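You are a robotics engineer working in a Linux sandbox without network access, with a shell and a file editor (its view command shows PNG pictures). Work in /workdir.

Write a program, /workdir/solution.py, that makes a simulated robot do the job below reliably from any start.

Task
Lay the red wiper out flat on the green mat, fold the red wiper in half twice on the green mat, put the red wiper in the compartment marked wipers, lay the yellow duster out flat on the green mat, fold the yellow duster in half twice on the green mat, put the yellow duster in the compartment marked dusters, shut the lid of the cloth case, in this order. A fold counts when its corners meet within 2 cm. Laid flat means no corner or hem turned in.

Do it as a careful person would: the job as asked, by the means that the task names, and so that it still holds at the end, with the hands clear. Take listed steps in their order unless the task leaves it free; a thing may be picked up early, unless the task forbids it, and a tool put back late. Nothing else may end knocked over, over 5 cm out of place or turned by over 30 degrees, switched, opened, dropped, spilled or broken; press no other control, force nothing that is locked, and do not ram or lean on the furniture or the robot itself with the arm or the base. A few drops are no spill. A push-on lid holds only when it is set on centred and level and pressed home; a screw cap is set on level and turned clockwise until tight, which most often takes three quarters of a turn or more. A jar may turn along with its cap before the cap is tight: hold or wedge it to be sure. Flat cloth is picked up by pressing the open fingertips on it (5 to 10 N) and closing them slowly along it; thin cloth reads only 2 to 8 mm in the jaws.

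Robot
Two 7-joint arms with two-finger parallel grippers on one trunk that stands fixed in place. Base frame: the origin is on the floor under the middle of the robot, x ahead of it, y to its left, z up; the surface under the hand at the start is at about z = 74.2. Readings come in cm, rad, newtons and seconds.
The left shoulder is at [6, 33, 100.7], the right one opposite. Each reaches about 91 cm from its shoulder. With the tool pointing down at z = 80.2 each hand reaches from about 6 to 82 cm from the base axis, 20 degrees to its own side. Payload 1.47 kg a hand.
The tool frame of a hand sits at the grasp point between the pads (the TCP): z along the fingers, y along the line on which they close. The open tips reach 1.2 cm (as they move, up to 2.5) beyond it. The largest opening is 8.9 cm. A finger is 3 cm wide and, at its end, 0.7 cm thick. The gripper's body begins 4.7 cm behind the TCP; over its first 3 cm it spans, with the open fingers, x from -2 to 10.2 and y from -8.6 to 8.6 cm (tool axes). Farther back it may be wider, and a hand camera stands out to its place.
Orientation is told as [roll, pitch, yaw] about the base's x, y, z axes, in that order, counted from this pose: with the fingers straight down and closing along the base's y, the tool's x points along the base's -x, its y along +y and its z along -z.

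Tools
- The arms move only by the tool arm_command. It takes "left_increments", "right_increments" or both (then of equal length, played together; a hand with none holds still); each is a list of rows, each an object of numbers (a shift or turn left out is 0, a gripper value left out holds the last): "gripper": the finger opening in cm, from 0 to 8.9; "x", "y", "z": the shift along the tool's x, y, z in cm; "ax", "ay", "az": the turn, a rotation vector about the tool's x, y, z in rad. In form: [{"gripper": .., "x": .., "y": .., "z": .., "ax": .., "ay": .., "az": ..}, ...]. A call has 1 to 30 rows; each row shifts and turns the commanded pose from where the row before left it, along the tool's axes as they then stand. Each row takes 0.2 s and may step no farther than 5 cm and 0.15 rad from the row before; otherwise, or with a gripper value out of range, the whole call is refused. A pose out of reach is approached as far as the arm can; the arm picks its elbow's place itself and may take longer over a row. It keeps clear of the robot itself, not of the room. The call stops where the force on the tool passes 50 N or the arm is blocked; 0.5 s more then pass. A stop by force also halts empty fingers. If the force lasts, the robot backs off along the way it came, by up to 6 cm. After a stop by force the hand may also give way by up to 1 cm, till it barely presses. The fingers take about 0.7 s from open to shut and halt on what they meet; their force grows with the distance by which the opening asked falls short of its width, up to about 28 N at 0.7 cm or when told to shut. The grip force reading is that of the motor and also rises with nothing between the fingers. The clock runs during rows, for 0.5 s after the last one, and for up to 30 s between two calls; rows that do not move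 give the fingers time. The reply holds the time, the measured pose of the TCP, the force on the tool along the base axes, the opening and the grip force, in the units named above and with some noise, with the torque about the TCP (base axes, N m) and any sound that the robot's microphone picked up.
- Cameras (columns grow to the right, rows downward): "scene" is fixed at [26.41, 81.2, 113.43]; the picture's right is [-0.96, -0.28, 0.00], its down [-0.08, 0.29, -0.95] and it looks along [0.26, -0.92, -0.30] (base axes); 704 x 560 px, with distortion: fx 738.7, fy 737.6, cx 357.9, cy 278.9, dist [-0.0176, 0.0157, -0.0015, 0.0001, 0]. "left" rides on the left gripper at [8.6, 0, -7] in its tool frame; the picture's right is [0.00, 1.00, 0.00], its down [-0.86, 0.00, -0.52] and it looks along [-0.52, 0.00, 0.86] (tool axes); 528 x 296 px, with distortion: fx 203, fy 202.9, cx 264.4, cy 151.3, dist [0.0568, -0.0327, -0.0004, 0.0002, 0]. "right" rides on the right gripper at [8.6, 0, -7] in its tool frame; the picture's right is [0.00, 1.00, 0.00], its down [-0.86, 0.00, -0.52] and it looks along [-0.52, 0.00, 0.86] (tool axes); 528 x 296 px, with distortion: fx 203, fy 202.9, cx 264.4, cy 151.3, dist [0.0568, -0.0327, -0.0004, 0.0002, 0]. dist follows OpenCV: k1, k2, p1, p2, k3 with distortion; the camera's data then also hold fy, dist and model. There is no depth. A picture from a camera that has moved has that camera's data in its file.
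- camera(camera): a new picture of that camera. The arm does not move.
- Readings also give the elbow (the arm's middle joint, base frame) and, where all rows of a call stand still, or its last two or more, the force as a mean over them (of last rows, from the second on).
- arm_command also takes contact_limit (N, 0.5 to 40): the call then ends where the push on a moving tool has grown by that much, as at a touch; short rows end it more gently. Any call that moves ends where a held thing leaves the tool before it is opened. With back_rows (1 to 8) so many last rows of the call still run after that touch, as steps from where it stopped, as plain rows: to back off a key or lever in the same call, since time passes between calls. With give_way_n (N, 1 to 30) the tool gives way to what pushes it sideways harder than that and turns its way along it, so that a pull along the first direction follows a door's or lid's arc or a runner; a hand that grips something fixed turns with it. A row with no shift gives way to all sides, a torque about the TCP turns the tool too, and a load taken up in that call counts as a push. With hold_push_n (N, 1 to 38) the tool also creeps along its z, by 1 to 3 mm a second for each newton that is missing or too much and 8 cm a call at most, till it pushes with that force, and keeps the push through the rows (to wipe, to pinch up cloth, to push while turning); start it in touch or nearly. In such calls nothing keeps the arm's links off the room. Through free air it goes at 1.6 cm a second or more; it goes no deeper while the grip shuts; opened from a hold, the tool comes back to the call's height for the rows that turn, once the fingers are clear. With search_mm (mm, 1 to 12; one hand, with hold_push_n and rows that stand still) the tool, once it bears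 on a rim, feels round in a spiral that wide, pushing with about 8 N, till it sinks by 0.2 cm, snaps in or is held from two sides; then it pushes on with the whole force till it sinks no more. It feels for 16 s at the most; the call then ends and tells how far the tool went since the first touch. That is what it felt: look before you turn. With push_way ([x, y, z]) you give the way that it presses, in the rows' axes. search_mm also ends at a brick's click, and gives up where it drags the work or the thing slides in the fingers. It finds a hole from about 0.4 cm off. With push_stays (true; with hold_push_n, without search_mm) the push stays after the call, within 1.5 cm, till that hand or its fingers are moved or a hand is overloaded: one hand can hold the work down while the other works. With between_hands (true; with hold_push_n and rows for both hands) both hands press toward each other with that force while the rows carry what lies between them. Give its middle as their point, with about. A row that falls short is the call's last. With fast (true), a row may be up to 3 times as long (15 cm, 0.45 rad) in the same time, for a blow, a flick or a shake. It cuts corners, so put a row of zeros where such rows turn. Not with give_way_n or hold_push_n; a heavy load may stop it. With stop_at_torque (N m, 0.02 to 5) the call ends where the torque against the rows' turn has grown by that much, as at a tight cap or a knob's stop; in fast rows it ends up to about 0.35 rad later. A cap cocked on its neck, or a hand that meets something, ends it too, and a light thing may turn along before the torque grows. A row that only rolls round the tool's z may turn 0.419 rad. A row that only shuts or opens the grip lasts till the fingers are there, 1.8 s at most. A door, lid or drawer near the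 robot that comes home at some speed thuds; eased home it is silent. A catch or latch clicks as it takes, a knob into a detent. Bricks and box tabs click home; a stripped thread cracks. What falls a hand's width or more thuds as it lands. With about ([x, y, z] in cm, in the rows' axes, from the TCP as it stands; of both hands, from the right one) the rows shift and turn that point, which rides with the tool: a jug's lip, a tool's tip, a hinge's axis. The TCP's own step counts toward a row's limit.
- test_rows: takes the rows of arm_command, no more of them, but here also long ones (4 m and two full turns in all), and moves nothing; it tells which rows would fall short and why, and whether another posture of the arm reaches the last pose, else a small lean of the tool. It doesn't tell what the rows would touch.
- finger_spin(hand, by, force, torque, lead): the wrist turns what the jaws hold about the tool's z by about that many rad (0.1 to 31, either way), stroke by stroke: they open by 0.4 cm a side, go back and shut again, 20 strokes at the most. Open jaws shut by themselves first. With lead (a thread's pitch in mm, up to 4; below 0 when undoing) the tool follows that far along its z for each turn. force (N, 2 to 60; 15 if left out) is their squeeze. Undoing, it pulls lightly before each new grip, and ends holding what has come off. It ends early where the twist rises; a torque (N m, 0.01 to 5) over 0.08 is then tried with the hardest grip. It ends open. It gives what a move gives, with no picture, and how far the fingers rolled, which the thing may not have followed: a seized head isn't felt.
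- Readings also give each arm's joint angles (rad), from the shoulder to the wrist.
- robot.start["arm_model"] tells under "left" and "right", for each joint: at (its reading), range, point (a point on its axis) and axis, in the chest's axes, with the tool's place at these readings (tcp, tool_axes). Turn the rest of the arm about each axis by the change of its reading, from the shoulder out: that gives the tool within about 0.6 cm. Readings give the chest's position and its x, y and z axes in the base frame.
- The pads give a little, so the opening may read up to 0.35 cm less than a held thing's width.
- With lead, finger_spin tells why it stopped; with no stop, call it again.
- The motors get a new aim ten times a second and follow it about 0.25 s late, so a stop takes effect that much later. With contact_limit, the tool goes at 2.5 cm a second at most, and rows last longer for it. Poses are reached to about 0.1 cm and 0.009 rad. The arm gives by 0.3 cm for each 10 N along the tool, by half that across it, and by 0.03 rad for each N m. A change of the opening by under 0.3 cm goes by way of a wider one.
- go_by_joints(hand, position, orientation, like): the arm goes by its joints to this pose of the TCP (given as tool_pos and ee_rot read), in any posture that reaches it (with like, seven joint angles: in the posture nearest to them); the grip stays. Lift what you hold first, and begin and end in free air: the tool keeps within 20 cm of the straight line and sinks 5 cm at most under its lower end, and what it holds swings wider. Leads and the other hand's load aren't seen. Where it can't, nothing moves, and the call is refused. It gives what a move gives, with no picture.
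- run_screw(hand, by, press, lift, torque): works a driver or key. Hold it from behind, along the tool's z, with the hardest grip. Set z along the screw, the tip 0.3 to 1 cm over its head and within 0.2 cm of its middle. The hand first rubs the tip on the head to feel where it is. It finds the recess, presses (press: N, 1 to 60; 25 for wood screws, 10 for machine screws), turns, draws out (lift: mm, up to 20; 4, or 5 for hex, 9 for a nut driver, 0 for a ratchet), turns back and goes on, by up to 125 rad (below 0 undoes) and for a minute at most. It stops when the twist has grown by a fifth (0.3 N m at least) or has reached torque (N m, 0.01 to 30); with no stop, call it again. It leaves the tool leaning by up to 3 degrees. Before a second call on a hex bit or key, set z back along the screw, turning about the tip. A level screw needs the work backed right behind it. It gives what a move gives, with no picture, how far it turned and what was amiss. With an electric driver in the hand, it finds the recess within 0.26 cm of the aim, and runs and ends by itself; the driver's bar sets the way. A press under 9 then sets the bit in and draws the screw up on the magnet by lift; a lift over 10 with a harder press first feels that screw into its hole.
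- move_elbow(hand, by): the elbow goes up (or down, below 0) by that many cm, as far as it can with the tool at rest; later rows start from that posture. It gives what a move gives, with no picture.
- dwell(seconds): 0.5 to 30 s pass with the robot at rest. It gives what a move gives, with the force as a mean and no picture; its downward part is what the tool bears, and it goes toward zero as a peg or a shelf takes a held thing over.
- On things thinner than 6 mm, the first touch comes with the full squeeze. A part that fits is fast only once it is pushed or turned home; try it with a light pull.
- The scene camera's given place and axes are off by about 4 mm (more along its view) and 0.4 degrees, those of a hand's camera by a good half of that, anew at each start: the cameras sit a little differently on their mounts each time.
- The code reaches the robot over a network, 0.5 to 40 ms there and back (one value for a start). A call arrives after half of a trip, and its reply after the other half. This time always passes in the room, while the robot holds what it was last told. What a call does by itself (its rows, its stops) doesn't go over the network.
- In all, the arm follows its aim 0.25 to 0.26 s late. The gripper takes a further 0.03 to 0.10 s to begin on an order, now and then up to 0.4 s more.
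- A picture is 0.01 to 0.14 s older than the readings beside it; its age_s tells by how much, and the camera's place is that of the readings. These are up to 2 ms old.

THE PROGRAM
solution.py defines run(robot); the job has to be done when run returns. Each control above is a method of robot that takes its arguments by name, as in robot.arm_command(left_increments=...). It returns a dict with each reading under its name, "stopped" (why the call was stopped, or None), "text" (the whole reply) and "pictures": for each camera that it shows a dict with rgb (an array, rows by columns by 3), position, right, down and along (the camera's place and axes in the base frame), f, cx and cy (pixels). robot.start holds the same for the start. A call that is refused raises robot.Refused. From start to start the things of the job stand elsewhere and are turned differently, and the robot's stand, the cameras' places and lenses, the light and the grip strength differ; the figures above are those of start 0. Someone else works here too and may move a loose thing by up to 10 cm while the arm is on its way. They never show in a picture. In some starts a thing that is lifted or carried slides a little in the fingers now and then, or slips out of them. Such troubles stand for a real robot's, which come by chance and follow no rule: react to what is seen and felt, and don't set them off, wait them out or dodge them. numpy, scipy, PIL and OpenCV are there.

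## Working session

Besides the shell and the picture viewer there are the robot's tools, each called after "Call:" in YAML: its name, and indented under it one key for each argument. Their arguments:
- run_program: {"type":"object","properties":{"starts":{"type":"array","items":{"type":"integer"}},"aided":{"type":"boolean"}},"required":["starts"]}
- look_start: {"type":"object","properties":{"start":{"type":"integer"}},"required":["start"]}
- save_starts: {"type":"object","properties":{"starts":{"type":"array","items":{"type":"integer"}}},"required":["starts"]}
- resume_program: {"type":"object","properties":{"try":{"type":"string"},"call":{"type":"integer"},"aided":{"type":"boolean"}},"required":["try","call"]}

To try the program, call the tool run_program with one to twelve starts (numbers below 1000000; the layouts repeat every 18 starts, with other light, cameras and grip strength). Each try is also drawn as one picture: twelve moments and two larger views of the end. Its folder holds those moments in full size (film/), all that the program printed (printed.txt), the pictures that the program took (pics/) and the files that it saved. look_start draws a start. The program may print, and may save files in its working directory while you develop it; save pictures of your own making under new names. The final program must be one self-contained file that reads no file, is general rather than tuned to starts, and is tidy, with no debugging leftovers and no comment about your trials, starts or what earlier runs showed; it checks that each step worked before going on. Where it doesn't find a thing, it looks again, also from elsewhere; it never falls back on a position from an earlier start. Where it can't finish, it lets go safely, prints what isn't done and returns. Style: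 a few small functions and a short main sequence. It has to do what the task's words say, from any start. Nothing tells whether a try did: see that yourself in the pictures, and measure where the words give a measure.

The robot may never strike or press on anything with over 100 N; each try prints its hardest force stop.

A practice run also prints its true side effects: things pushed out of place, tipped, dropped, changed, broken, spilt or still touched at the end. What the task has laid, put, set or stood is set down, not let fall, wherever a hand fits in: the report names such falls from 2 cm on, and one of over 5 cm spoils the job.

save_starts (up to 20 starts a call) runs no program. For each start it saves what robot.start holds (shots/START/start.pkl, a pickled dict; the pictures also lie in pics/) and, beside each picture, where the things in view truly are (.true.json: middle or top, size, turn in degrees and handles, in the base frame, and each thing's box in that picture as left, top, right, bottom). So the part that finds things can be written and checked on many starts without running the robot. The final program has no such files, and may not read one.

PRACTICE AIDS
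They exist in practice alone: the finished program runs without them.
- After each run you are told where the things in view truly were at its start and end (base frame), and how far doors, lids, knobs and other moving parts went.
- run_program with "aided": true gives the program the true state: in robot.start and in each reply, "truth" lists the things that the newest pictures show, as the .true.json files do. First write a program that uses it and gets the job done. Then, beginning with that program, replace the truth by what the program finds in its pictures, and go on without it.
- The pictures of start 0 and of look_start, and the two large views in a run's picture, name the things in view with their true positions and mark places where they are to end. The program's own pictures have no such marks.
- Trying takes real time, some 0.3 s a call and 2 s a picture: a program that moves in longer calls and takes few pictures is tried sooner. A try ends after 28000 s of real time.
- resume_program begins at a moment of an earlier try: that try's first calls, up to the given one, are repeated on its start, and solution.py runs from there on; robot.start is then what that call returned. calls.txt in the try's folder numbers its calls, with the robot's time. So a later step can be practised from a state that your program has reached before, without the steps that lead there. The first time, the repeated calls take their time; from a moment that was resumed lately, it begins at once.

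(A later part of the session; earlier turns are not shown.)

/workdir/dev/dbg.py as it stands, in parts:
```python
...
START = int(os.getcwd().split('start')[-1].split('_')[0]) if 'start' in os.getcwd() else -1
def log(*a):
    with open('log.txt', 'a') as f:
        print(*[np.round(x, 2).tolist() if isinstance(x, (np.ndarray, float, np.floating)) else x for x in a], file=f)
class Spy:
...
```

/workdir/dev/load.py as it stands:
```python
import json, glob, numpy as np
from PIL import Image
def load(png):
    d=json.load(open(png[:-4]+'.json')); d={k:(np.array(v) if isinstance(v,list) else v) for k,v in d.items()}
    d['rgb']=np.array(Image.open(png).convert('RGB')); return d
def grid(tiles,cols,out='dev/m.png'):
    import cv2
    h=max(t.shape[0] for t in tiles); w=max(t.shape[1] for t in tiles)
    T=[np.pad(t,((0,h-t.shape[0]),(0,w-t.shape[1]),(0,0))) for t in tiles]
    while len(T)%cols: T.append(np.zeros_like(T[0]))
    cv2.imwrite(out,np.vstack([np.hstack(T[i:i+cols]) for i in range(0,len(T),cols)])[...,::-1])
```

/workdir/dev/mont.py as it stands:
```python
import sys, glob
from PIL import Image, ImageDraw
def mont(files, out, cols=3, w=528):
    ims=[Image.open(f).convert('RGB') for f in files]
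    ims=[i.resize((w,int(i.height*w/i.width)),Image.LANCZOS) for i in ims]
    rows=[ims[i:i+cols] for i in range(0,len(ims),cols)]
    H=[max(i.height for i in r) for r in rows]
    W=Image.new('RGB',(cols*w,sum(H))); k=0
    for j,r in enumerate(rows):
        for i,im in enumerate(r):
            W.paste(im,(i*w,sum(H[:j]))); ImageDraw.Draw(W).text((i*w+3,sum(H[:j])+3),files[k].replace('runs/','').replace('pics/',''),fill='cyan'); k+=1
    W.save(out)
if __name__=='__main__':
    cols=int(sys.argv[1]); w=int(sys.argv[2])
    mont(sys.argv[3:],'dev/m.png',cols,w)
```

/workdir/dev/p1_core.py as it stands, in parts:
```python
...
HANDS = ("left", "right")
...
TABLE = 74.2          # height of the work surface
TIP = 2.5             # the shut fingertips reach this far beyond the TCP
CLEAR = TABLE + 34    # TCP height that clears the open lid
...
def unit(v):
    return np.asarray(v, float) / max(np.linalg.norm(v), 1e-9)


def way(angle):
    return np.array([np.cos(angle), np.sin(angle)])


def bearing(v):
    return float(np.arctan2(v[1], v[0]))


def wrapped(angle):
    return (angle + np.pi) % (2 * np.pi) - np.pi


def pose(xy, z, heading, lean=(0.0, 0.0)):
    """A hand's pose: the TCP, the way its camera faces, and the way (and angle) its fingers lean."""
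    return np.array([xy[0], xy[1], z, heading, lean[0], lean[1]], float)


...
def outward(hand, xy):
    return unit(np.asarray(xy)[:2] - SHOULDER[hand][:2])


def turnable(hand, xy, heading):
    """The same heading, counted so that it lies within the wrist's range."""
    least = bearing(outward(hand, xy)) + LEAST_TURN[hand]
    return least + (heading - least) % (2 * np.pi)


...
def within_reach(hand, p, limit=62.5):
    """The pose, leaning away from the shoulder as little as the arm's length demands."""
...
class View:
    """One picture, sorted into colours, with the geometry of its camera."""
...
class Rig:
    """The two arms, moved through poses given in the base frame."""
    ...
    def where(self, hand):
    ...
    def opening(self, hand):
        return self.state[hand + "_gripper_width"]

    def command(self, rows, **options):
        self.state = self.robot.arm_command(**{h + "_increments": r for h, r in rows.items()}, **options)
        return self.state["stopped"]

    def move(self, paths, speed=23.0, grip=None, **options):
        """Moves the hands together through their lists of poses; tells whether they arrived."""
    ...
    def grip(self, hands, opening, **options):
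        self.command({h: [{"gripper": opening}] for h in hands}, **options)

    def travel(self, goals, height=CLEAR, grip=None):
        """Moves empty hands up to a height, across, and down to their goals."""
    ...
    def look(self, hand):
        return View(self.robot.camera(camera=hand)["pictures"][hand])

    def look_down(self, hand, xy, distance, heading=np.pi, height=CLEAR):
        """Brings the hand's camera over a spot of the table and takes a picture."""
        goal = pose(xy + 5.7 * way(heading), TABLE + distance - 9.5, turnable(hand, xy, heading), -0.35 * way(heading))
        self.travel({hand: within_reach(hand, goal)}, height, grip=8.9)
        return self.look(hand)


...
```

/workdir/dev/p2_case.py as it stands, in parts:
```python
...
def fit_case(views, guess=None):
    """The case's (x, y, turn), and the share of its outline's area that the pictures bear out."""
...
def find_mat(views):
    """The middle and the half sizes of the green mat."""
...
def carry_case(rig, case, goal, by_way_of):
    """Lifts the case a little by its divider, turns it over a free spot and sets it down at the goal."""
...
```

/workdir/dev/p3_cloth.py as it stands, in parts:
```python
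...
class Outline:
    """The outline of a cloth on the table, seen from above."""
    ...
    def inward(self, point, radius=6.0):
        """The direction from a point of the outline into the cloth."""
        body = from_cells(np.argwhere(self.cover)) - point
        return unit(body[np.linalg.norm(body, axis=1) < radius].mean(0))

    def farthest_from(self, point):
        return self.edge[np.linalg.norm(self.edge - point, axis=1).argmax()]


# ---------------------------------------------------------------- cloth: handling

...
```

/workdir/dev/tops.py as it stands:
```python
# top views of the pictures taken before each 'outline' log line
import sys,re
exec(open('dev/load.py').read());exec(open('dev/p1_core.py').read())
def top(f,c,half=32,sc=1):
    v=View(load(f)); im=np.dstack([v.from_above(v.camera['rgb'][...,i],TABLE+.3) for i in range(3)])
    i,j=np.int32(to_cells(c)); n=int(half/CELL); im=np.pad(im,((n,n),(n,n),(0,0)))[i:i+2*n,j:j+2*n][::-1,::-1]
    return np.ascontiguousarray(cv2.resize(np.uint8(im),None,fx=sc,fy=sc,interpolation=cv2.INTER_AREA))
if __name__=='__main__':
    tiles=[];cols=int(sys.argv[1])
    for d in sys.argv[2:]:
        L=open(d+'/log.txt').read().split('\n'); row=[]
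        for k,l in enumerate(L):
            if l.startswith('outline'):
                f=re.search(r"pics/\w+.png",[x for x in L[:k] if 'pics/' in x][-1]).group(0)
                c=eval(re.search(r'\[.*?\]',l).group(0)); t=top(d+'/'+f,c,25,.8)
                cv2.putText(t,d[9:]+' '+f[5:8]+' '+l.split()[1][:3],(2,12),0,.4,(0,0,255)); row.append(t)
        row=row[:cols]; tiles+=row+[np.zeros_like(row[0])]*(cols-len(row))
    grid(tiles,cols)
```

Call:
run_program:
  starts: [1,19,37,55,73,91,109,127,145,163]

```text
start 1: the program ran to its end; ended at 70 s after 27 calls; force stops 0; side effects: none; picture: runs/006_start1/film.png
truly, at the start (base frame, cm): red wiper middle [43.1, 23.7, 76.0]; green mat top [53.8, -9.0, 74.2], turned -90.0 degrees; compartment marked wipers top [41.0, -49.5, 74.5], turned -8.0 degrees; yellow duster middle [67.2, 27.4, 75.8]; compartment marked dusters top [43.6, -30.7, 74.6], turned -8.0 degrees; cloth case lid middle [55.7, -42.0, 88.8], turned to 110.0 degrees (shut 0.0, open 110.0); cloth case middle [42.3, -40.1, 76.4], turned -8.0 degrees
truly, at the end (base frame, cm): red wiper middle [43.1, 23.7, 76.0]; green mat top [53.8, -9.0, 74.2], turned -90.0 degrees; compartment marked wipers top [41.0, -49.5, 74.5], turned -8.0 degrees; yellow duster middle [67.6, 30.1, 75.3]; compartment marked dusters top [43.6, -30.7, 74.6], turned -8.0 degrees; cloth case lid middle [55.7, -42.0, 88.8], turned to 110.0 degrees (shut 0.0, open 110.0); cloth case middle [42.3, -40.1, 76.4], turned -8.0 degrees; probe fixture leaflet middle [61.9, 21.0, 52.3], turned -90.0 degrees
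truly, parts that move: cloth case lid turns from 0 (shut) to 110 (open) degrees: 110 at the start, 110 to 110 on the way, 110 at the end

start 19: the program ran to its end; ended at 65 s after 27 calls; force stops 0; side effects: wc duster is still touched; picture: runs/006_start19/film.png
truly, at the start (base frame, cm): red wiper middle [43.1, 23.7, 76.0]; green mat top [53.8, -9.0, 74.2], turned -90.0 degrees; compartment marked wipers top [41.0, -49.5, 74.5], turned -8.0 degrees; yellow duster middle [67.2, 27.4, 75.8]; compartment marked dusters top [43.6, -30.7, 74.6], turned -8.0 degrees; cloth case lid middle [55.7, -42.0, 88.8], turned to 110.0 degrees (shut 0.0, open 110.0); cloth case middle [42.3, -40.1, 76.4], turned -8.0 degrees
truly, at the end (base frame, cm): red wiper middle [43.1, 23.7, 76.0]; green mat top [53.8, -9.0, 74.2], turned -90.0 degrees; compartment marked wipers top [41.0, -49.5, 74.5], turned -8.0 degrees; yellow duster middle [67.0, 29.5, 75.5]; compartment marked dusters top [43.6, -30.7, 74.6], turned -8.0 degrees; cloth case lid middle [55.7, -42.0, 88.8], turned to 110.0 degrees (shut 0.0, open 110.0); cloth case middle [42.3, -40.1, 76.4], turned -8.0 degrees
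truly, parts that move: cloth case lid turns from 0 (shut) to 110 (open) degrees: 110 at the start, 110 to 110 on the way, 110 at the end

start 37: the program ran to its end; ended at 63 s after 27 calls; force stops 0; side effects: wc duster is still touched; picture: runs/006_start37/film.png
truly, at the start (base frame, cm): red wiper middle [43.1, 23.7, 76.0]; green mat top [53.8, -9.0, 74.2], turned -90.0 degrees; compartment marked wipers top [41.0, -49.5, 74.5], turned -8.0 degrees; yellow duster middle [67.2, 27.4, 75.8]; compartment marked dusters top [43.6, -30.7, 74.6], turned -8.0 degrees; cloth case lid middle [55.7, -42.0, 88.8], turned to 110.0 degrees (shut 0.0, open 110.0); cloth case middle [42.3, -40.1, 76.4], turned -8.0 degrees
truly, at the end (base frame, cm): red wiper middle [43.1, 23.7, 76.0]; green mat top [53.8, -9.0, 74.2], turned -90.0 degrees; compartment marked wipers top [41.0, -49.5, 74.5], turned -8.0 degrees; yellow duster middle [67.1, 30.4, 75.4]; compartment marked dusters top [43.6, -30.7, 74.6], turned -8.0 degrees; cloth case lid middle [55.7, -42.0, 88.8], turned to 110.0 degrees (shut 0.0, open 110.0); cloth case middle [42.3, -40.1, 76.4], turned -8.0 degrees
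truly, parts that move: cloth case lid turns from 0 (shut) to 110 (open) degrees: 110 at the start, 110 to 110 on the way, 110 at the end

start 55: the program ran to its end; ended at 62 s after 27 calls; force stops 0; side effects: wc duster is still touched; picture: runs/006_start55/film.png
truly, at the start (base frame, cm): red wiper middle [43.1, 23.7, 76.0]; green mat top [53.8, -9.0, 74.2], turned -90.0 degrees; compartment marked wipers top [41.0, -49.5, 74.5], turned -8.0 degrees; yellow duster middle [67.2, 27.4, 75.8]; compartment marked dusters top [43.6, -30.7, 74.6], turned -8.0 degrees; cloth case lid middle [55.7, -42.0, 88.8], turned to 110.0 degrees (shut 0.0, open 110.0); cloth case middle [42.3, -40.1, 76.4], turned -8.0 degrees
truly, at the end (base frame, cm): red wiper middle [43.1, 23.7, 76.0]; green mat top [53.8, -9.0, 74.2], turned -90.0 degrees; compartment marked wipers top [41.0, -49.5, 74.5], turned -8.0 degrees; yellow duster middle [67.6, 30.1, 75.5]; compartment marked dusters top [43.6, -30.7, 74.6], turned -8.0 degrees; cloth case lid middle [55.7, -42.0, 88.8], turned to 110.0 degrees (shut 0.0, open 110.0); cloth case middle [42.3, -40.1, 76.4], turned -8.0 degrees
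truly, parts that move: cloth case lid turns from 0 (shut) to 110 (open) degrees: 110 at the start, 110 to 110 on the way, 110 at the end

start 73: the program ran to its end; ended at 55 s after 27 calls; force stops 0; side effects: wc duster is still touched; picture: runs/006_start73/film.png
truly, at the start (base frame, cm): red wiper middle [43.1, 23.7, 76.0]; green mat top [53.8, -9.0, 74.2], turned -90.0 degrees; compartment marked wipers top [41.0, -49.5, 74.5], turned -8.0 degrees; yellow duster middle [67.2, 27.4, 75.8]; compartment marked dusters top [43.6, -30.7, 74.6], turned -8.0 degrees; cloth case lid middle [55.7, -42.0, 88.8], turned to 110.0 degrees (shut 0.0, open 110.0); cloth case middle [42.3, -40.1, 76.4], turned -8.0 degrees
truly, at the end (base frame, cm): red wiper middle [43.1, 23.7, 76.0]; green mat top [53.8, -9.0, 74.2], turned -90.0 degrees; compartment marked wipers top [41.0, -49.5, 74.5], turned -8.0 degrees; yellow duster middle [67.1, 31.4, 75.2]; compartment marked dusters top [43.6, -30.7, 74.6], turned -8.0 degrees; cloth case lid middle [55.7, -42.0, 88.8], turned to 110.0 degrees (shut 0.0, open 110.0); cloth case middle [42.3, -40.1, 76.4], turned -8.0 degrees
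truly, parts that move: cloth case lid turns from 0 (shut) to 110 (open) degrees: 110 at the start, 110 to 110 on the way, 110 at the end

start 91: the program ran to its end; ended at 60 s after 27 calls; force stops 0; side effects: wc duster is still touched; picture: runs/006_start91/film.png
truly, at the start (base frame, cm): red wiper middle [43.1, 23.7, 76.0]; green mat top [53.8, -9.0, 74.2], turned -90.0 degrees; compartment marked wipers top [41.0, -49.5, 74.5], turned -8.0 degrees; yellow duster middle [67.2, 27.4, 75.8]; compartment marked dusters top [43.6, -30.7, 74.6], turned -8.0 degrees; cloth case lid middle [55.7, -42.0, 88.8], turned to 110.0 degrees (shut 0.0, open 110.0); cloth case middle [42.3, -40.1, 76.4], turned -8.0 degrees
truly, at the end (base frame, cm): red wiper middle [43.1, 23.7, 76.0]; green mat top [53.8, -9.0, 74.2], turned -90.0 degrees; compartment marked wipers top [41.0, -49.5, 74.5], turned -8.0 degrees; yellow duster middle [67.4, 32.9, 75.2]; compartment marked dusters top [43.6, -30.7, 74.6], turned -8.0 degrees; cloth case lid middle [55.7, -42.0, 88.8], turned to 110.0 degrees (shut 0.0, open 110.0); cloth case middle [42.3, -40.1, 76.4], turned -8.0 degrees
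truly, parts that move: cloth case lid turns from 0 (shut) to 110 (open) degrees: 110 at the start, 110 to 110 on the way, 110 at the end

start 109: the program ran to its end; ended at 65 s after 27 calls; force stops 0; side effects: wc duster is still touched; picture: runs/006_start109/film.png
truly, at the start (base frame, cm): red wiper middle [43.1, 23.7, 76.0]; green mat top [53.8, -9.0, 74.2], turned -90.0 degrees; compartment marked wipers top [41.0, -49.5, 74.5], turned -8.0 degrees; yellow duster middle [67.2, 27.4, 75.8]; compartment marked dusters top [43.6, -30.7, 74.6], turned -8.0 degrees; cloth case lid middle [55.7, -42.0, 88.8], turned to 110.0 degrees (shut 0.0, open 110.0); cloth case middle [42.3, -40.1, 76.4], turned -8.0 degrees
truly, at the end (base frame, cm): red wiper middle [43.1, 23.7, 76.0]; green mat top [53.8, -9.0, 74.2], turned -90.0 degrees; compartment marked wipers top [41.0, -49.5, 74.5], turned -8.0 degrees; yellow duster middle [67.7, 29.2, 75.5]; compartment marked dusters top [43.6, -30.7, 74.6], turned -8.0 degrees; cloth case lid middle [55.7, -42.0, 88.8], turned to 110.0 degrees (shut 0.0, open 110.0); cloth case middle [42.3, -40.1, 76.4], turned -8.0 degrees
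truly, parts that move: cloth case lid turns from 0 (shut) to 110 (open) degrees: 110 at the start, 110 to 110 on the way, 110 at the end

start 127: the program ran to its end; ended at 67 s after 27 calls; force stops 0; side effects: wc duster is still touched; picture: runs/006_start127/film.png
truly, at the start (base frame, cm): red wiper middle [43.1, 23.7, 76.0]; green mat top [53.8, -9.0, 74.2], turned -90.0 degrees; compartment marked wipers top [41.0, -49.5, 74.5], turned -8.0 degrees; yellow duster middle [67.2, 27.4, 75.8]; compartment marked dusters top [43.6, -30.7, 74.6], turned -8.0 degrees; cloth case lid middle [55.7, -42.0, 88.8], turned to 110.0 degrees (shut 0.0, open 110.0); cloth case middle [42.3, -40.1, 76.4], turned -8.0 degrees
truly, at the end (base frame, cm): red wiper middle [43.1, 23.7, 76.0]; green mat top [53.8, -9.0, 74.2], turned -90.0 degrees; compartment marked wipers top [41.0, -49.5, 74.5], turned -8.0 degrees; yellow duster middle [67.2, 29.4, 75.5]; compartment marked dusters top [43.6, -30.7, 74.6], turned -8.0 degrees; cloth case lid middle [55.7, -42.0, 88.8], turned to 110.0 degrees (shut 0.0, open 110.0); cloth case middle [42.3, -40.1, 76.4], turned -8.0 degrees
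truly, parts that move: cloth case lid turns from 0 (shut) to 110 (open) degrees: 110 at the start, 110 to 110 on the way, 110 at the end

start 145: the program ran to its end; ended at 68 s after 27 calls; force stops 0; side effects: wc duster is still touched; picture: runs/006_start145/film.png
truly, at the start (base frame, cm): red wiper middle [43.1, 23.7, 76.0]; green mat top [53.8, -9.0, 74.2], turned -90.0 degrees; compartment marked wipers top [41.0, -49.5, 74.5], turned -8.0 degrees; yellow duster middle [67.2, 27.4, 75.8]; compartment marked dusters top [43.6, -30.7, 74.6], turned -8.0 degrees; cloth case lid middle [55.7, -42.0, 88.8], turned to 110.0 degrees (shut 0.0, open 110.0); cloth case middle [42.3, -40.1, 76.4], turned -8.0 degrees
truly, at the end (base frame, cm): red wiper middle [43.1, 23.7, 76.0]; green mat top [53.8, -9.0, 74.2], turned -90.0 degrees; compartment marked wipers top [41.0, -49.5, 74.5], turned -8.0 degrees; yellow duster middle [67.1, 33.6, 75.2]; compartment marked dusters top [43.6, -30.7, 74.6], turned -8.0 degrees; cloth case lid middle [55.7, -42.0, 88.8], turned to 110.0 degrees (shut 0.0, open 110.0); cloth case middle [42.3, -40.1, 76.4], turned -8.0 degrees
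truly, parts that move: cloth case lid turns from 0 (shut) to 110 (open) degrees: 110 at the start, 110 to 110 on the way, 110 at the end

start 163: the program ran to its end; ended at 68 s after 27 calls; force stops 0; side effects: wc duster is still touched; picture: runs/006_start163/film.png
truly, at the start (base frame, cm): red wiper middle [43.1, 23.7, 76.0]; green mat top [53.8, -9.0, 74.2], turned -90.0 degrees; compartment marked wipers top [41.0, -49.5, 74.5], turned -8.0 degrees; yellow duster middle [67.2, 27.4, 75.8]; compartment marked dusters top [43.6, -30.7, 74.6], turned -8.0 degrees; cloth case lid middle [55.7, -42.0, 88.8], turned to 110.0 degrees (shut 0.0, open 110.0); cloth case middle [42.3, -40.1, 76.4], turned -8.0 degrees
truly, at the end (base frame, cm): red wiper middle [43.1, 23.7, 76.0]; green mat top [53.8, -9.0, 74.2], turned -90.0 degrees; compartment marked wipers top [41.0, -49.5, 74.5], turned -8.0 degrees; yellow duster middle [67.2, 31.4, 75.4]; compartment marked dusters top [43.6, -30.7, 74.6], turned -8.0 degrees; cloth case lid middle [55.7, -42.0, 88.8], turned to 110.0 degrees (shut 0.0, open 110.0); cloth case middle [42.3, -40.1, 76.4], turned -8.0 degrees
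truly, parts that move: cloth case lid turns from 0 (shut) to 110 (open) degrees: 110 at the start, 110 to 110 on the way, 110 at the end
```

```bash
cd /workdir; for s in 1 19 37 55 73 91 109 127 145 163; do echo $s $(grep TRIAL runs/006_start$s/log.txt | sed '2,$s/TRIAL (.*)/|/'); done; python3 dev/mont.py 6 300 $(for s in 1 19 37 55 73 91 109 127 145 163; do grep -B1 TRIAL runs/006_start$s/log.txt | grep -o 'pics/.*png' | sed "s#^#runs/006_start$s/#"; done)
```

```text
1 TRIAL (4, 0.4, 6, 3.5, 0) 9.1 0.27 10.5 0.27 10.2 | 8.9 0.27 5.9 0.27 6.2 | 8.7 0.0 4.0 0.0 3.3
19 TRIAL (4, 0.4, 10, 3.5, 0) 9.5 0.31 3.9 0.21 28.4 | 9.3 0.62 4.3 0.29 27.9 | 3.5 0.86 27.3 0.86 25.7
37 TRIAL (6, 0.4, 7, 5, 0) 6.9 0.86 27.4 0.79 26.7 | 9.7 0.27 12.8 0.25 13.1 | 4.9 0.27 28.1 0.25 28.3
55 TRIAL (6, 1.0, 7, 5, 0) 8.7 0.29 8.7 0.23 8.4 | 4.1 0.65 16.5 0.26 27.8 | 8.5 0.41 6.3 0.31 3.7
73 TRIAL (4, 0.4, 7, 3.5, 1) 8.2 0.29 12.5 0.24 12.7 | 3.8 0.33 17.1 0.33 16.8 | 8.6 0.36 7.9 0.32 7.3
91 TRIAL (6, 0.4, 7, 4, 1) 11.5 0.27 5.8 0.27 5.0 | 10.1 0.41 9.1 0.41 8.0 | 6.8 0.43 27.7 0.43 28.1
109 TRIAL (4, 0.4, 3, 3.5, 0) 9.4 0.14 28.3 0.14 28.0 | 5.2 0.22 28.2 0.22 27.7 | 5.3 0.19 27.7 0.19 28.1
127 TRIAL (3, 0.4, 7, 3.5, 0) 8.5 0.02 23.1 0.02 22.5 | 12.3 0.01 4.0 0.01 4.4 | 4.1 0.19 28.4 0.15 28.1
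145 TRIAL (5, 0.4, 7, 2.0, 1) 15.5 0.26 7.3 0.26 7.3 | 10.0 0.34 6.8 0.27 5.4 | 10.5 0.27 12.1 0.27 12.6
163 TRIAL (8, 0.4, 7, 6, 0) 10.6 0.29 7.4 0.29 7.9 | 6.9 0.35 20.0 0.35 19.7 | 6.9 0.79 14.9 0.67 12.4
```

View /workdir/dev/m.png

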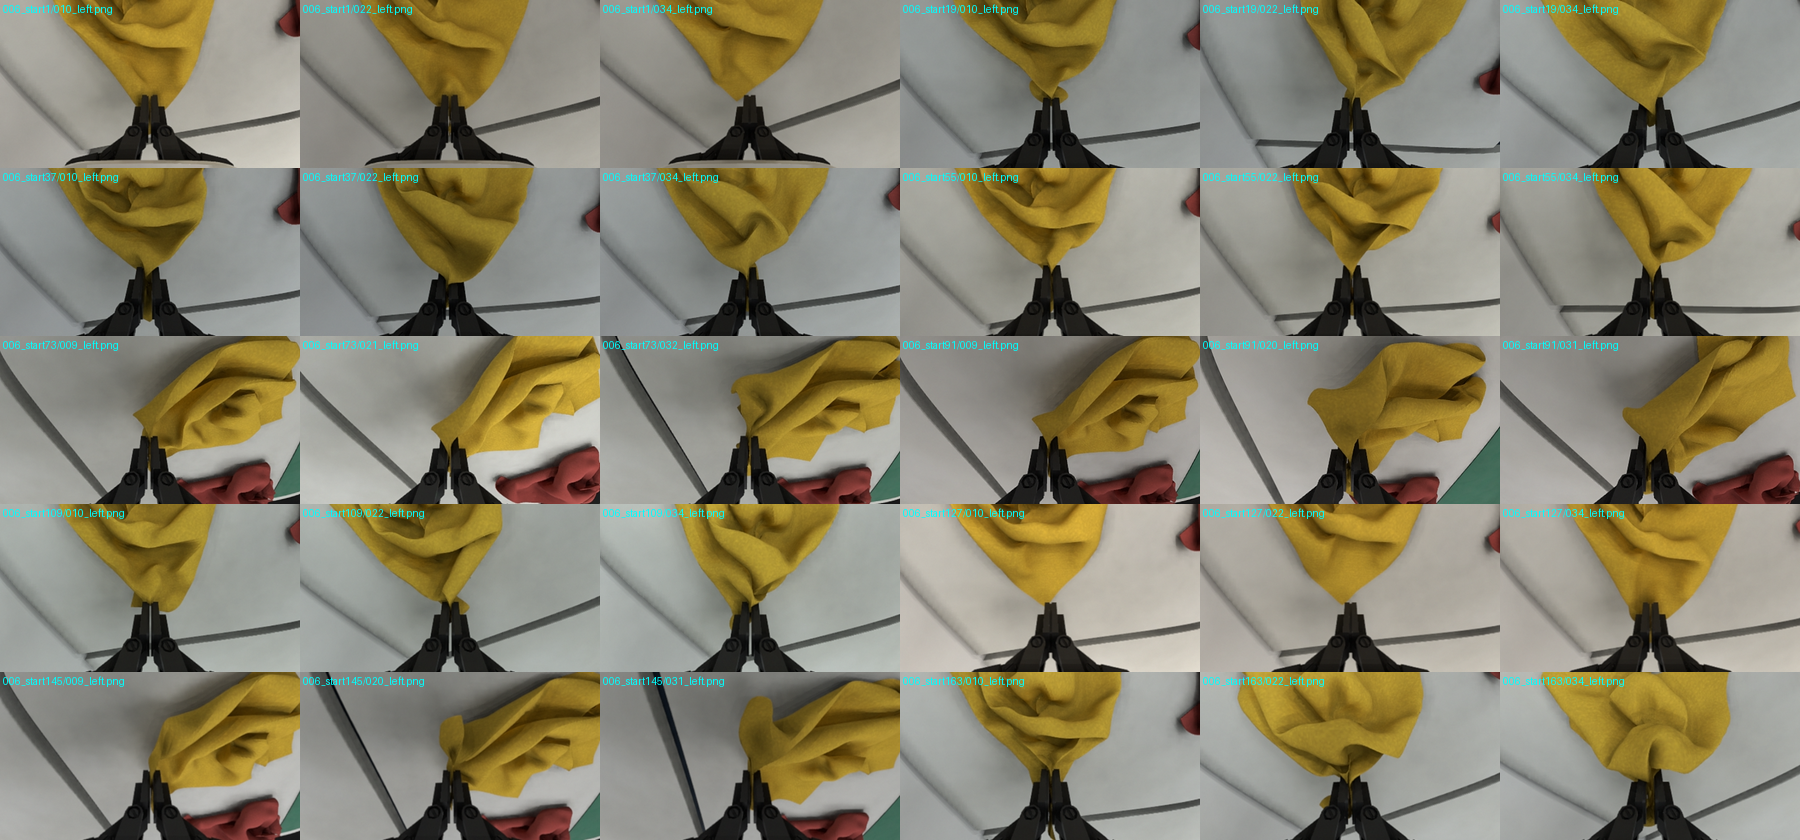

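```bash
cd /workdir
python3 - <<'E'
s=open('/workdir/dev/p3_cloth.py').read()
i=s.index('# ---------------------------------------------------------------- cloth: handling')
s=s[:i].rstrip()+'''

    def side_from(self, point, sense, tolerance=0.8):
        """The far end of the straight stretch of outline that starts at a point."""
        first = np.linalg.norm(self.edge - point, axis=1).argmin()
        run = np.roll(self.edge, -first, 0)
        run = (run if sense > 0 else np.roll(run[::-1], 1, 0))[:len(run) // 2]
        last = 20
        for end in range(20, len(run), 2):
            chord = unit(run[end] - run[5])
            off = (run[5:end] - run[5]) @ [-chord[1], chord[0]]
            if np.abs(off).max() > tolerance:
                break
            last = end
        chord = unit(run[last] - run[5])
        off = np.abs((run[5:last] - run[5]) @ [-chord[1], chord[0]])
        return run[5 + off.argmax()] if off.max() > 0.7 * tolerance and off.argmax() > 0.75 * len(off) else run[last]

    def normal(self, a, b):
        """The unit vector across the side from a to b, into the cloth."""
        across = unit([a[1] - b[1], b[0] - a[0]])
        return across if across @ (self.middle - a) > 0 else -across

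    def box(self):
        """The corners of the smallest rectangle round the cloth."""
        return np.array(cv2.boxPoints(cv2.minAreaRect(np.float32(self.edge))), float)


# ---------------------------------------------------------------- cloth: handling

PINCH_Z = TABLE + TIP + 0.5


def pinch(rig, goals, opening=4.4, force=7.0, height=TABLE + 14):
    """Presses the open fingertips on the cloth and shuts them; tells whether every hand holds cloth."""
    goals = {h: within_reach(h, p, 63.8) for h, p in goals.items()}
    if not rig.travel({h: p + [0, 0, 6, 0, 0, 0] for h, p in goals.items()}, height, grip=opening):
        log('travel short')
    rig.move({h: [p] for h, p in goals.items()}, speed=15)
    rows = [{}, {}] + [{"gripper": float(w), "x": 0.002} for w in np.linspace(opening, 0, int(opening / 0.4) + 1)[1:]]
    rig.command({h: rows for h in goals}, hold_push_n=force)
    log('  grip', [rig.state[h + '_grip_force'] for h in goals])
    rig.move({h: [p + [0, 0, 2.5, 0, 0, 0]] for h, p in goals.items()}, speed=5, grip=0)
    log('  grip', [rig.state[h + '_grip_force'] for h in goals])
    return holding(rig, goals)


def holding(rig, hands):
    return all(0.1 < rig.opening(h) < 2.5 for h in hands)


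def let_go(rig, hands, opening=4.4):
    rig.grip(hands, opening)
    rig.move({h: [within_reach(h, rig.where(h) + [0, 0, 8, 0, 0, 0])] for h in hands})


def carry(rig, paths, speed=20.0):
    """Moves hands that hold cloth; tells whether they arrived and still hold it."""
    paths = {h: [within_reach(h, p) for p in path] for h, path in paths.items()}
    return rig.move(paths, speed, grip=0) and holding(rig, paths)


def drag_out(rig, hand, start, end, length=42.0):
    """Lifts the held cloth till it hangs free and lays it down stretched, from start to end."""
    here, top, low = rig.where(hand), TABLE + TIP + length, TABLE + TIP + 1.0
    heading = turnable(hand, end, np.pi)
    path = [pose(here, TABLE + 25, here[3]), pose(start, top, heading)]
    path += [pose(start + (end - start) * s, top + (low - top) * s, heading) for s in (0.25, 0.5, 0.75, 1)]
    done = carry(rig, {hand: path})
    let_go(rig, [hand])
    return done


def lay_out(rig, start, end, span, length=33.0):
    """Lifts the cloth by both hands, turns its held side square to the way from start to end, and lays it down."""
    here = {h: rig.where(h) for h in HANDS}
    centre, first_span = (here["left"] + here["right"])[:2] / 2, np.linalg.norm((here["left"] - here["right"])[:2])
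    first = bearing(here["left"] - here["right"])
    turn = wrapped(np.pi / 2 - first)
    top, low = TABLE + TIP + length, TABLE + TIP + 0.8
    stages = [(centre, TABLE + 16, 0)] + [(centre + (start - centre) * s, TABLE + 16 + (top - TABLE - 16) * min(1, 1.5 * s), s) for s in (0.33, 0.67, 1)]
    stages += [(start + (end - start) * s, top + (low - top) * s, 1) for s in (0.25, 0.5, 0.75, 1)]
    paths = {h: [pose(xy + side * (first_span + (span - first_span) * s) / 2 * way(first + turn * s), z, here[h][3] + turn * s)
                 for xy, z, s in stages] for h, side in zip(HANDS, (1, -1))}
    done = carry(rig, paths)
    return done
'''
open('/workdir/dev/p3_cloth.py','w').write(s)
E
cat > dev/e6.py <<'E'
def rest(hand, mat):
    xy = np.array([min(mat[0] - 8, 45), mat[1] + (40 if hand == 'left' else -38)])
    return pose(xy, CLEAR + 2, turnable(hand, xy, np.pi))

def setup(robot):
    robot = Spy(robot); rig = Rig(robot)
    views = [View(robot.start['pictures'][h]) for h in HANDS]
    rig.travel({'left': rest('left', [50, 0])})
    for y in (-5, -35):
        views.append(rig.look_down('right', np.array([64., y]), 54))
    case, q = fit_case(views)
    mat, half = find_mat(views)
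    log('case', case, q, 'mat', mat, half)
    park = np.array([*(mat + [-2, -47]), -np.pi/2])
    carry_case(rig, case, park, mat + [0, -35])
    rig.travel({'right': rest('right', mat)})
    return robot, rig, mat

def run(robot):
    robot, rig, mat = setup(robot)
    colour = ['red', 'yellow'][START % 2]
    offset = [0, np.pi/2][START // 2 % 2]
    def see(xy, d=50):
        if np.linalg.norm(rig.where('right')[:3] - rest('right', mat)[:3]) > 3: rig.travel({'right': rest('right', mat)}, TABLE+14)
        v = rig.look_down('left', np.array(xy), d, height=TABLE+14); o = Outline(v, colour, mat[1]-33); log('outline', o.area, o.whole, o.middle, np.linalg.norm(np.diff(o.box()[:3],axis=0),axis=1)); return o
    o = see(mat + [4, 38])
    c = np.array([np.clip(53, mat[0]-4, mat[0]+4), np.clip(0, mat[1]-3, mat[1]+2)])
    for attempt in range(3):
        tip = o.farthest_from(o.middle); n = o.inward(tip); xy = tip + 4*n
        hd = min([turnable('left', xy, bearing(n)+a) for a in (np.pi/2, -np.pi/2)], key=lambda h: abs(h-np.pi))
        end = c + [22, 0]
        if pinch(rig, {'left': pose(xy, PINCH_Z, hd)}, 5.2) and drag_out(rig, 'left', c + [-13, 0], end): break
        let_go(rig, ['left']); o = see(o.middle)
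    for k in range(4):
        o = see(c + [3, 0])
        sides = np.linalg.norm(np.diff(o.box()[:3],axis=0),axis=1)
        if o.area > .93*sides.prod() and sides.min() > 24: break
        a = o.farthest_from(end)
        b = max([o.side_from(a, s) for s in (1, -1)], key=lambda p: np.linalg.norm(p-a))
        u, n = unit(b-a), o.normal(a, b); length = np.linalg.norm(b-a)
        log('side', a, b, length)
        if length < 17: b = a + 17*u; b = o.edge[np.linalg.norm(o.edge-b, axis=1).argmin()]; u, n = unit(b-a), o.normal(a, b); length = np.linalg.norm(b-a)
        along, across = (2.0, 2.8) if offset == 0 else (2.8, 2.0)
        spots = sorted([a + along*u + across*n, b - (along if length > 22 else 0.5)*u + across*n], key=lambda p: -p[1])
        gap = spots[0]-spots[1]; phi = wrapped(bearing(gap) - np.pi/2); span = np.linalg.norm(gap)
        goals = {}
        for h, xy, sg in zip(HANDS, spots, (1, -1)):
            hd = np.pi + phi + sg*(np.pi/2 - offset)
            az = bearing(outward(h, xy))
            if abs(hd - az - np.pi) > 2.9:
                hd = hd - sg*np.pi if span > 20 else az + np.pi + sg*2.9
            goals[h] = pose(xy, PINCH_Z, hd)
        if not pinch(rig, goals):
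            log('pinch failed'); let_go(rig, HANDS); continue
        end = c + [13, 0]
        log('laid', lay_out(rig, c + [-15, 0], end, span + (0 if offset == 0 else -0.5)))
        rig.look('left'); 
        let_go(rig, HANDS)
    else:
        see(c + [3, 0])
E
cat dev/p1_core.py dev/p2_case.py dev/p3_cloth.py dev/dbg.py dev/e6.py > solution.py; python3 -m py_compile solution.py
```

```text
(no output)
```

Call:
run_program:
  starts: [0,1,2,3,4,5,6,7]
  aided: true

```text
start 0: the program ran to its end; ended at 190 s after 70 calls; force stops 0; side effects: none; picture: runs/007_start0/film.png
truly, at the start (base frame, cm): red wiper middle [48.5, 18.7, 75.9]; green mat top [58.7, -14.0, 74.2], turned -90.0 degrees; compartment marked wipers top [71.9, -22.1, 74.6], turned 113.0 degrees; yellow duster middle [67.9, 23.5, 76.0]; compartment marked dusters top [54.5, -29.7, 74.6], turned 113.0 degrees; cloth case lid middle [57.8, -13.5, 88.9], turned to 110.0 degrees (shut 0.0, open 110.0); cloth case middle [63.2, -25.9, 76.4], turned 113.0 degrees
truly, at the end (base frame, cm): red wiper middle [59.4, -14.8, 75.0]; green mat top [58.7, -14.0, 74.2], turned -90.0 degrees; compartment marked wipers top [47.1, -61.1, 74.4], turned -90.0 degrees; yellow duster middle [67.9, 23.5, 76.0]; compartment marked dusters top [66.1, -61.1, 74.4], turned -90.0 degrees; cloth case lid middle [56.6, -74.6, 88.7], turned to 110.0 degrees (shut 0.0, open 110.0); cloth case middle [56.6, -61.1, 76.2], turned -90.0 degrees
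truly, parts that move: cloth case lid turns from 0 (shut) to 110 (open) degrees: 110 at the start, 110 to 110 on the way, 110 at the end

start 1: the program ran to its end; ended at 166 s after 64 calls; force stops 0; side effects: none; picture: runs/007_start1/film.png
truly, at the start (base frame, cm): red wiper middle [43.1, 23.7, 76.0]; green mat top [53.8, -9.0, 74.2], turned -90.0 degrees; compartment marked wipers top [41.0, -49.5, 74.5], turned -8.0 degrees; yellow duster middle [67.2, 27.4, 75.8]; compartment marked dusters top [43.6, -30.7, 74.6], turned -8.0 degrees; cloth case lid middle [55.7, -42.0, 88.8], turned to 110.0 degrees (shut 0.0, open 110.0); cloth case middle [42.3, -40.1, 76.4], turned -8.0 degrees
truly, at the end (base frame, cm): red wiper middle [43.1, 23.7, 76.0]; green mat top [53.8, -9.0, 74.2], turned -90.0 degrees; compartment marked wipers top [42.3, -55.4, 74.4], turned -90.0 degrees; yellow duster middle [63.2, -8.8, 75.5]; compartment marked dusters top [61.3, -55.4, 74.4], turned -90.0 degrees; cloth case lid middle [51.8, -68.9, 88.7], turned to 110.0 degrees (shut 0.0, open 110.0); cloth case middle [51.8, -55.4, 76.2], turned -90.0 degrees
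truly, parts that move: cloth case lid turns from 0 (shut) to 110 (open) degrees: 110 at the start, 110 to 110 on the way, 110 at the end

start 2: the program ran to its end; ended at 244 s after 92 calls; force stops 3, the hardest at 50 N; side effects: none; picture: runs/007_start2/film.png
truly, at the start (base frame, cm): red wiper middle [30.3, 44.1, 76.2]; green mat top [43.8, 11.0, 74.2], turned -90.0 degrees; compartment marked wipers top [43.7, -28.5, 74.4], turned -106.0 degrees; yellow duster middle [58.2, 44.0, 76.0]; compartment marked dusters top [61.9, -33.7, 74.4], turned -106.0 degrees; cloth case middle [52.8, -31.1, 76.2], turned -106.0 degrees
truly, at the end (base frame, cm): red wiper middle [54.7, 7.0, 75.6]; green mat top [43.8, 11.0, 74.2], turned -90.0 degrees; compartment marked wipers top [33.2, -36.2, 74.4], turned -90.0 degrees; yellow duster middle [58.2, 44.0, 76.0]; compartment marked dusters top [52.2, -36.2, 74.4], turned -90.0 degrees; cloth case lid middle [42.7, -49.8, 88.7], turned to 110.0 degrees (shut 0.0, open 110.0); cloth case middle [42.7, -36.2, 76.2], turned -90.0 degrees
truly, parts that move: cloth case lid turns from 0 (shut) to 110 (open) degrees: 110 at the start, 110 to 110 on the way, 110 at the end

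start 3: the program ran to its end; ended at 144 s after 65 calls; force stops 0; side effects: none; picture: runs/007_start3/film.png
truly, at the start (base frame, cm): red wiper middle [33.7, 24.1, 76.1]; green mat top [43.8, -14.0, 74.2], turned -90.0 degrees; compartment marked wipers top [40.0, -30.2, 74.6], turned -28.0 degrees; yellow duster middle [56.7, 27.2, 75.5]; compartment marked dusters top [49.0, -13.5, 74.6], turned -28.0 degrees; cloth case lid middle [56.4, -28.3, 88.9], turned to 110.0 degrees (shut 0.0, open 110.0); cloth case middle [44.5, -21.9, 76.4], turned -28.0 degrees
truly, at the end (base frame, cm): red wiper middle [33.7, 24.1, 76.1]; green mat top [43.8, -14.0, 74.2], turned -90.0 degrees; yellow duster middle [38.2, -10.2, 75.5]; cloth case middle [41.8, -60.5, 76.2], turned -90.0 degrees
truly, parts that move: cloth case lid turns from 0 (shut) to 110 (open) degrees: 110 at the start, 110 to 110 on the way, 110 at the end

start 4: the program ran to its end; ended at 183 s after 67 calls; force stops 0; side effects: none; picture: runs/007_start4/film.png
truly, at the start (base frame, cm): red wiper middle [41.8, 29.9, 76.0]; green mat top [53.8, -9.0, 74.2], turned -90.0 degrees; compartment marked wipers top [63.1, -26.8, 74.6], turned -155.0 degrees; yellow duster middle [64.9, 25.8, 76.0]; compartment marked dusters top [71.1, -44.0, 74.5], turned -155.0 degrees; cloth case lid middle [54.9, -41.2, 88.8], turned to 110.0 degrees (shut 0.0, open 110.0); cloth case middle [67.1, -35.4, 76.4], turned -155.0 degrees
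truly, at the end (base frame, cm): red wiper middle [59.9, -10.0, 75.1]; green mat top [53.8, -9.0, 74.2], turned -90.0 degrees; compartment marked wipers top [42.3, -55.6, 74.4], turned -90.0 degrees; yellow duster middle [64.9, 25.8, 76.0]; compartment marked dusters top [61.3, -55.6, 74.4], turned -90.0 degrees; cloth case lid middle [51.8, -69.1, 88.7], turned to 110.0 degrees (shut 0.0, open 110.0); cloth case middle [51.8, -55.6, 76.2], turned -90.0 degrees
truly, parts that move: cloth case lid turns from 0 (shut) to 110 (open) degrees: 110 at the start, 110 to 110 on the way, 110 at the end

start 5: the program ran to its end; ended at 206 s after 71 calls; force stops 0; side effects: none; picture: runs/007_start5/film.png
truly, at the start (base frame, cm): red wiper middle [47.2, 27.3, 76.3]; green mat top [58.8, -14.0, 74.2], turned -90.0 degrees; compartment marked wipers top [69.3, -29.0, 74.6], turned 20.0 degrees; yellow duster middle [69.1, 23.6, 75.7]; compartment marked dusters top [62.7, -11.2, 74.6], turned 20.0 degrees; cloth case middle [66.0, -20.1, 76.4], turned 20.0 degrees; cloth case lid middle [78.7, -15.4, 88.9], turned to 110.0 degrees (shut 0.0, open 110.0)
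truly, at the end (base frame, cm): red wiper middle [47.2, 27.3, 76.3]; green mat top [58.8, -14.0, 74.2], turned -90.0 degrees; compartment marked wipers top [47.3, -65.2, 74.4], turned -68.0 degrees; yellow duster middle [64.3, -12.5, 75.5]; compartment marked dusters top [64.9, -58.1, 74.4], turned -68.0 degrees; cloth case lid middle [61.1, -74.2, 88.7], turned to 110.0 degrees (shut 0.0, open 110.0); cloth case middle [56.1, -61.6, 76.2], turned -68.0 degrees
truly, parts that move: cloth case lid turns from 0 (shut) to 110 (open) degrees: 110 at the start, 110 to 110 on the way, 110 at the end

start 6: the program ran to its end; ended at 131 s after 64 calls; force stops 1, the hardest at 64 N; side effects: none; picture: runs/007_start6/film.png
truly, at the start (base frame, cm): red wiper middle [48.2, 25.9, 75.8]; green mat top [58.8, -14.0, 74.2], turned -90.0 degrees; compartment marked wipers top [73.9, -12.7, 74.6], turned 144.0 degrees; yellow duster middle [69.2, 18.3, 75.8]; cloth case lid middle [57.4, -12.4, 88.9], turned to 110.0 degrees (shut 0.0, open 110.0)
truly, at the end (base frame, cm): red wiper middle [47.6, -14.6, 75.5]; green mat top [58.8, -14.0, 74.2], turned -90.0 degrees; compartment marked wipers top [47.2, -61.0, 74.4], turned -90.0 degrees; yellow duster middle [69.2, 18.3, 75.8]; compartment marked dusters top [66.2, -60.9, 74.4], turned -90.0 degrees; cloth case lid middle [56.7, -74.5, 88.7], turned to 110.0 degrees (shut 0.0, open 110.0); cloth case middle [56.7, -60.9, 76.2], turned -90.0 degrees
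truly, parts that move: cloth case lid turns from 0 (shut) to 110 (open) degrees: 110 at the start, 110 to 110 on the way, 110 at the end

start 7: the program ran to its end; ended at 177 s after 65 calls; force stops 1, the hardest at 50 N; side effects: none; picture: runs/007_start7/film.png
truly, at the start (base frame, cm): red wiper middle [39.5, 33.1, 75.9]; green mat top [48.8, -4.0, 74.2], turned -90.0 degrees; compartment marked wipers top [62.7, -32.1, 74.6], turned 154.0 degrees; yellow duster middle [61.4, 27.5, 76.0]; compartment marked dusters top [54.3, -49.2, 74.5], turned 154.0 degrees; cloth case lid middle [46.3, -34.8, 88.8], turned to 110.0 degrees (shut 0.0, open 110.0); cloth case middle [58.5, -40.7, 76.4], turned 154.0 degrees
truly, at the end (base frame, cm): red wiper middle [39.5, 33.1, 75.9]; green mat top [48.8, -4.0, 74.2], turned -90.0 degrees; compartment marked wipers top [37.6, -50.8, 74.4], turned -90.0 degrees; yellow duster middle [60.1, -1.6, 75.4]; compartment marked dusters top [56.6, -50.8, 74.4], turned -90.0 degrees; cloth case lid middle [47.2, -64.3, 88.7], turned to 110.0 degrees (shut 0.0, open 110.0); cloth case middle [47.1, -50.8, 76.2], turned -90.0 degrees
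truly, parts that move: cloth case lid turns from 0 (shut) to 110 (open) degrees: 110 at the start, 110 to 110 on the way, 110 at the end
```

```bash
cd /workdir; grep -H 'stopped\|short\|fail\|out of' runs/007*/log.txt | sed 's#runs/007_start##; s#/log.txt##; s/[lr]:\[.*j7=[-0-9.]*//' | cut -c1-170 | head -30; grep -h '^  grip' runs/007*/log.txt | tr -d '\n' | cut -c1-700;  python3 dev/tops.py 7 runs/007_start{0,4,2,6,1,5,3,7}
```

```text
0:#49 t=130.2 real=352   left hand out of reach, approached as far as the arm can: row 19 (row 19: the arm would meet the other arm; short by 2.2 cm and 0.052 rad)
0:travel short
0:#50 t=131.8 real=355   left hand out of reach, approached as far as the arm can: row 3 (row 3: the arm would meet the other arm; short by 0.9 cm and 0.0 rad)
0:#52 t=143.6 real=403   left hand out of reach, approached as far as the arm can: row 2 (row 2: the arm would meet the other arm; short by 0.6 cm and 0.017 rad)
1:#30 t=83.1 real=190  stopped in row 3 (right hand): the held thing left the tool; the commanded pose is now the measured one
1:pinch failed
1:#36 t=97.9 real=211   left hand out of reach, approached as far as the arm can: row 17 (row 17: the arm would meet the other arm; short by 0.8 cm and 0.07 rad)
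1:travel short
1:#40 t=113.1 real=278   left hand out of reach, approached as far as the arm can: row 1 (row 1: the arm would meet the other arm; short by 2.6 cm and 0.0 rad)
1:#47 t=130.3 real=300   right hand out of reach, approached as far as the arm can: row 17 (row 17: the arm would meet the other arm; short by 2.6 cm and 0.122 rad)
1:travel short
1:#48 t=132.4 real=302   left hand out of reach, approached as far as the arm can: row 2 (row 2: the arm would meet the other arm; short by 0.9 cm and 0.0 rad) right hand
1:#50 t=137.9 real=308  stopped in row 1 (left hand): the arm was blocked (hand on the other arm); the commanded pose is now the measu
1:pinch failed
1:#56 t=151.7 real=325   right hand out of reach, approached as far as the arm can: row 17 (row 17: the arm would meet the other arm; short by 1.9 cm and 0.087 rad)
1:travel short
1:#57 t=152.4 real=326   left hand out of reach, approached as far as the arm can: row 1 (row 1: the arm would meet the other arm; short by 0.9 cm and 0.0 rad) right hand
1:#59 t=157.5 real=331  stopped in row 2 (left hand): the arm was blocked (hand on the other arm); the commanded pose is now the measu
1:pinch failed
2:#21 t=59.8 real=131  stopped in row 4 (left hand): the force on the tool passed its limit at 50 N (the readings are from after the 
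2:#32 t=85.2 real=205  stopped in row 28 (left hand): the force on the tool passed its limit at 50 N (the readings are from after the
2:#44 t=115.5 real=306  stopped in row 2 (left hand): the force on the tool passed its limit at 50 N (the readings are from after the 
2:travel short
2:#65 t=161.4 real=450   left hand out of reach, approached as far as the arm can: row 3 (row 3: the arm would meet the other arm; short by 1.3 cm and 0.017 rad) right ha
2:#67 t=206.1 real=631  stopped in row 2 (left hand): the arm was blocked (hand on the other arm); the commanded pose is now the measu
2:#72 t=215.4 real=669   right hand out of reach, approached as far as the arm can: row 1 (row 1: the arm would meet the other arm; short by 2.7 cm and 0.0 rad)
2:#73 t=216.6 real=670   left hand out of reach, approached as far as the arm can: row 1 (row 1: the arm would meet the other arm; short by 2.1 cm and 0.0 rad)
2:#75 t=218.0 real=673   left hand out of reach, approached as far as the arm can: row 1 (row 1: the arm would meet the other arm; short by 2.2 cm and 0.0 rad) right hand
2:travel short
2:#76 t=218.8 real=675   right hand out of reach, approached as far as the arm can: row 1 (row 1: the arm would meet the other arm; short by 1.6 cm and 0.07 rad)
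  grip [9.2]  grip [28.0]  grip [12.2, 18.9]  grip [11.3, 5.0]  grip [27.6, 28.1]  grip [28.3, 27.4]  grip [4.0, 3.0]  grip [28.1, 27.9]  grip [11.5, 9.7]  grip [11.4, 8.9]  grip [14.7]  grip [14.4]  grip [5.0, 22.2]  grip [5.1, 22.3]  grip [11.1, 28.0]  grip [9.6, 27.8]  grip [22.2, 22.9]  grip [22.6, 22.9]  grip [23.0, 22.7]  grip [22.3, 23.0]  grip [8.6]  grip [8.0]  grip [27.6]  grip [27.7]  grip [9.5]  grip [27.8]  grip [28.1, 7.5]  grip [27.9, 6.9]  grip [27.1, 27.4]  grip [27.6, 27.4]  grip [21.7, 20.9]  grip [21.9, 20.7]  grip [21.2, 22.5]  grip [21.1, 23.4]  grip [10.3]  grip [9.5]  grip [9.9, 9.2]  grip [9.4, 8.6]  grip [0.6, 0.2]  grip [21.7, 28.0]  grip [22.8, 22.7]  grip [22.6, 
```

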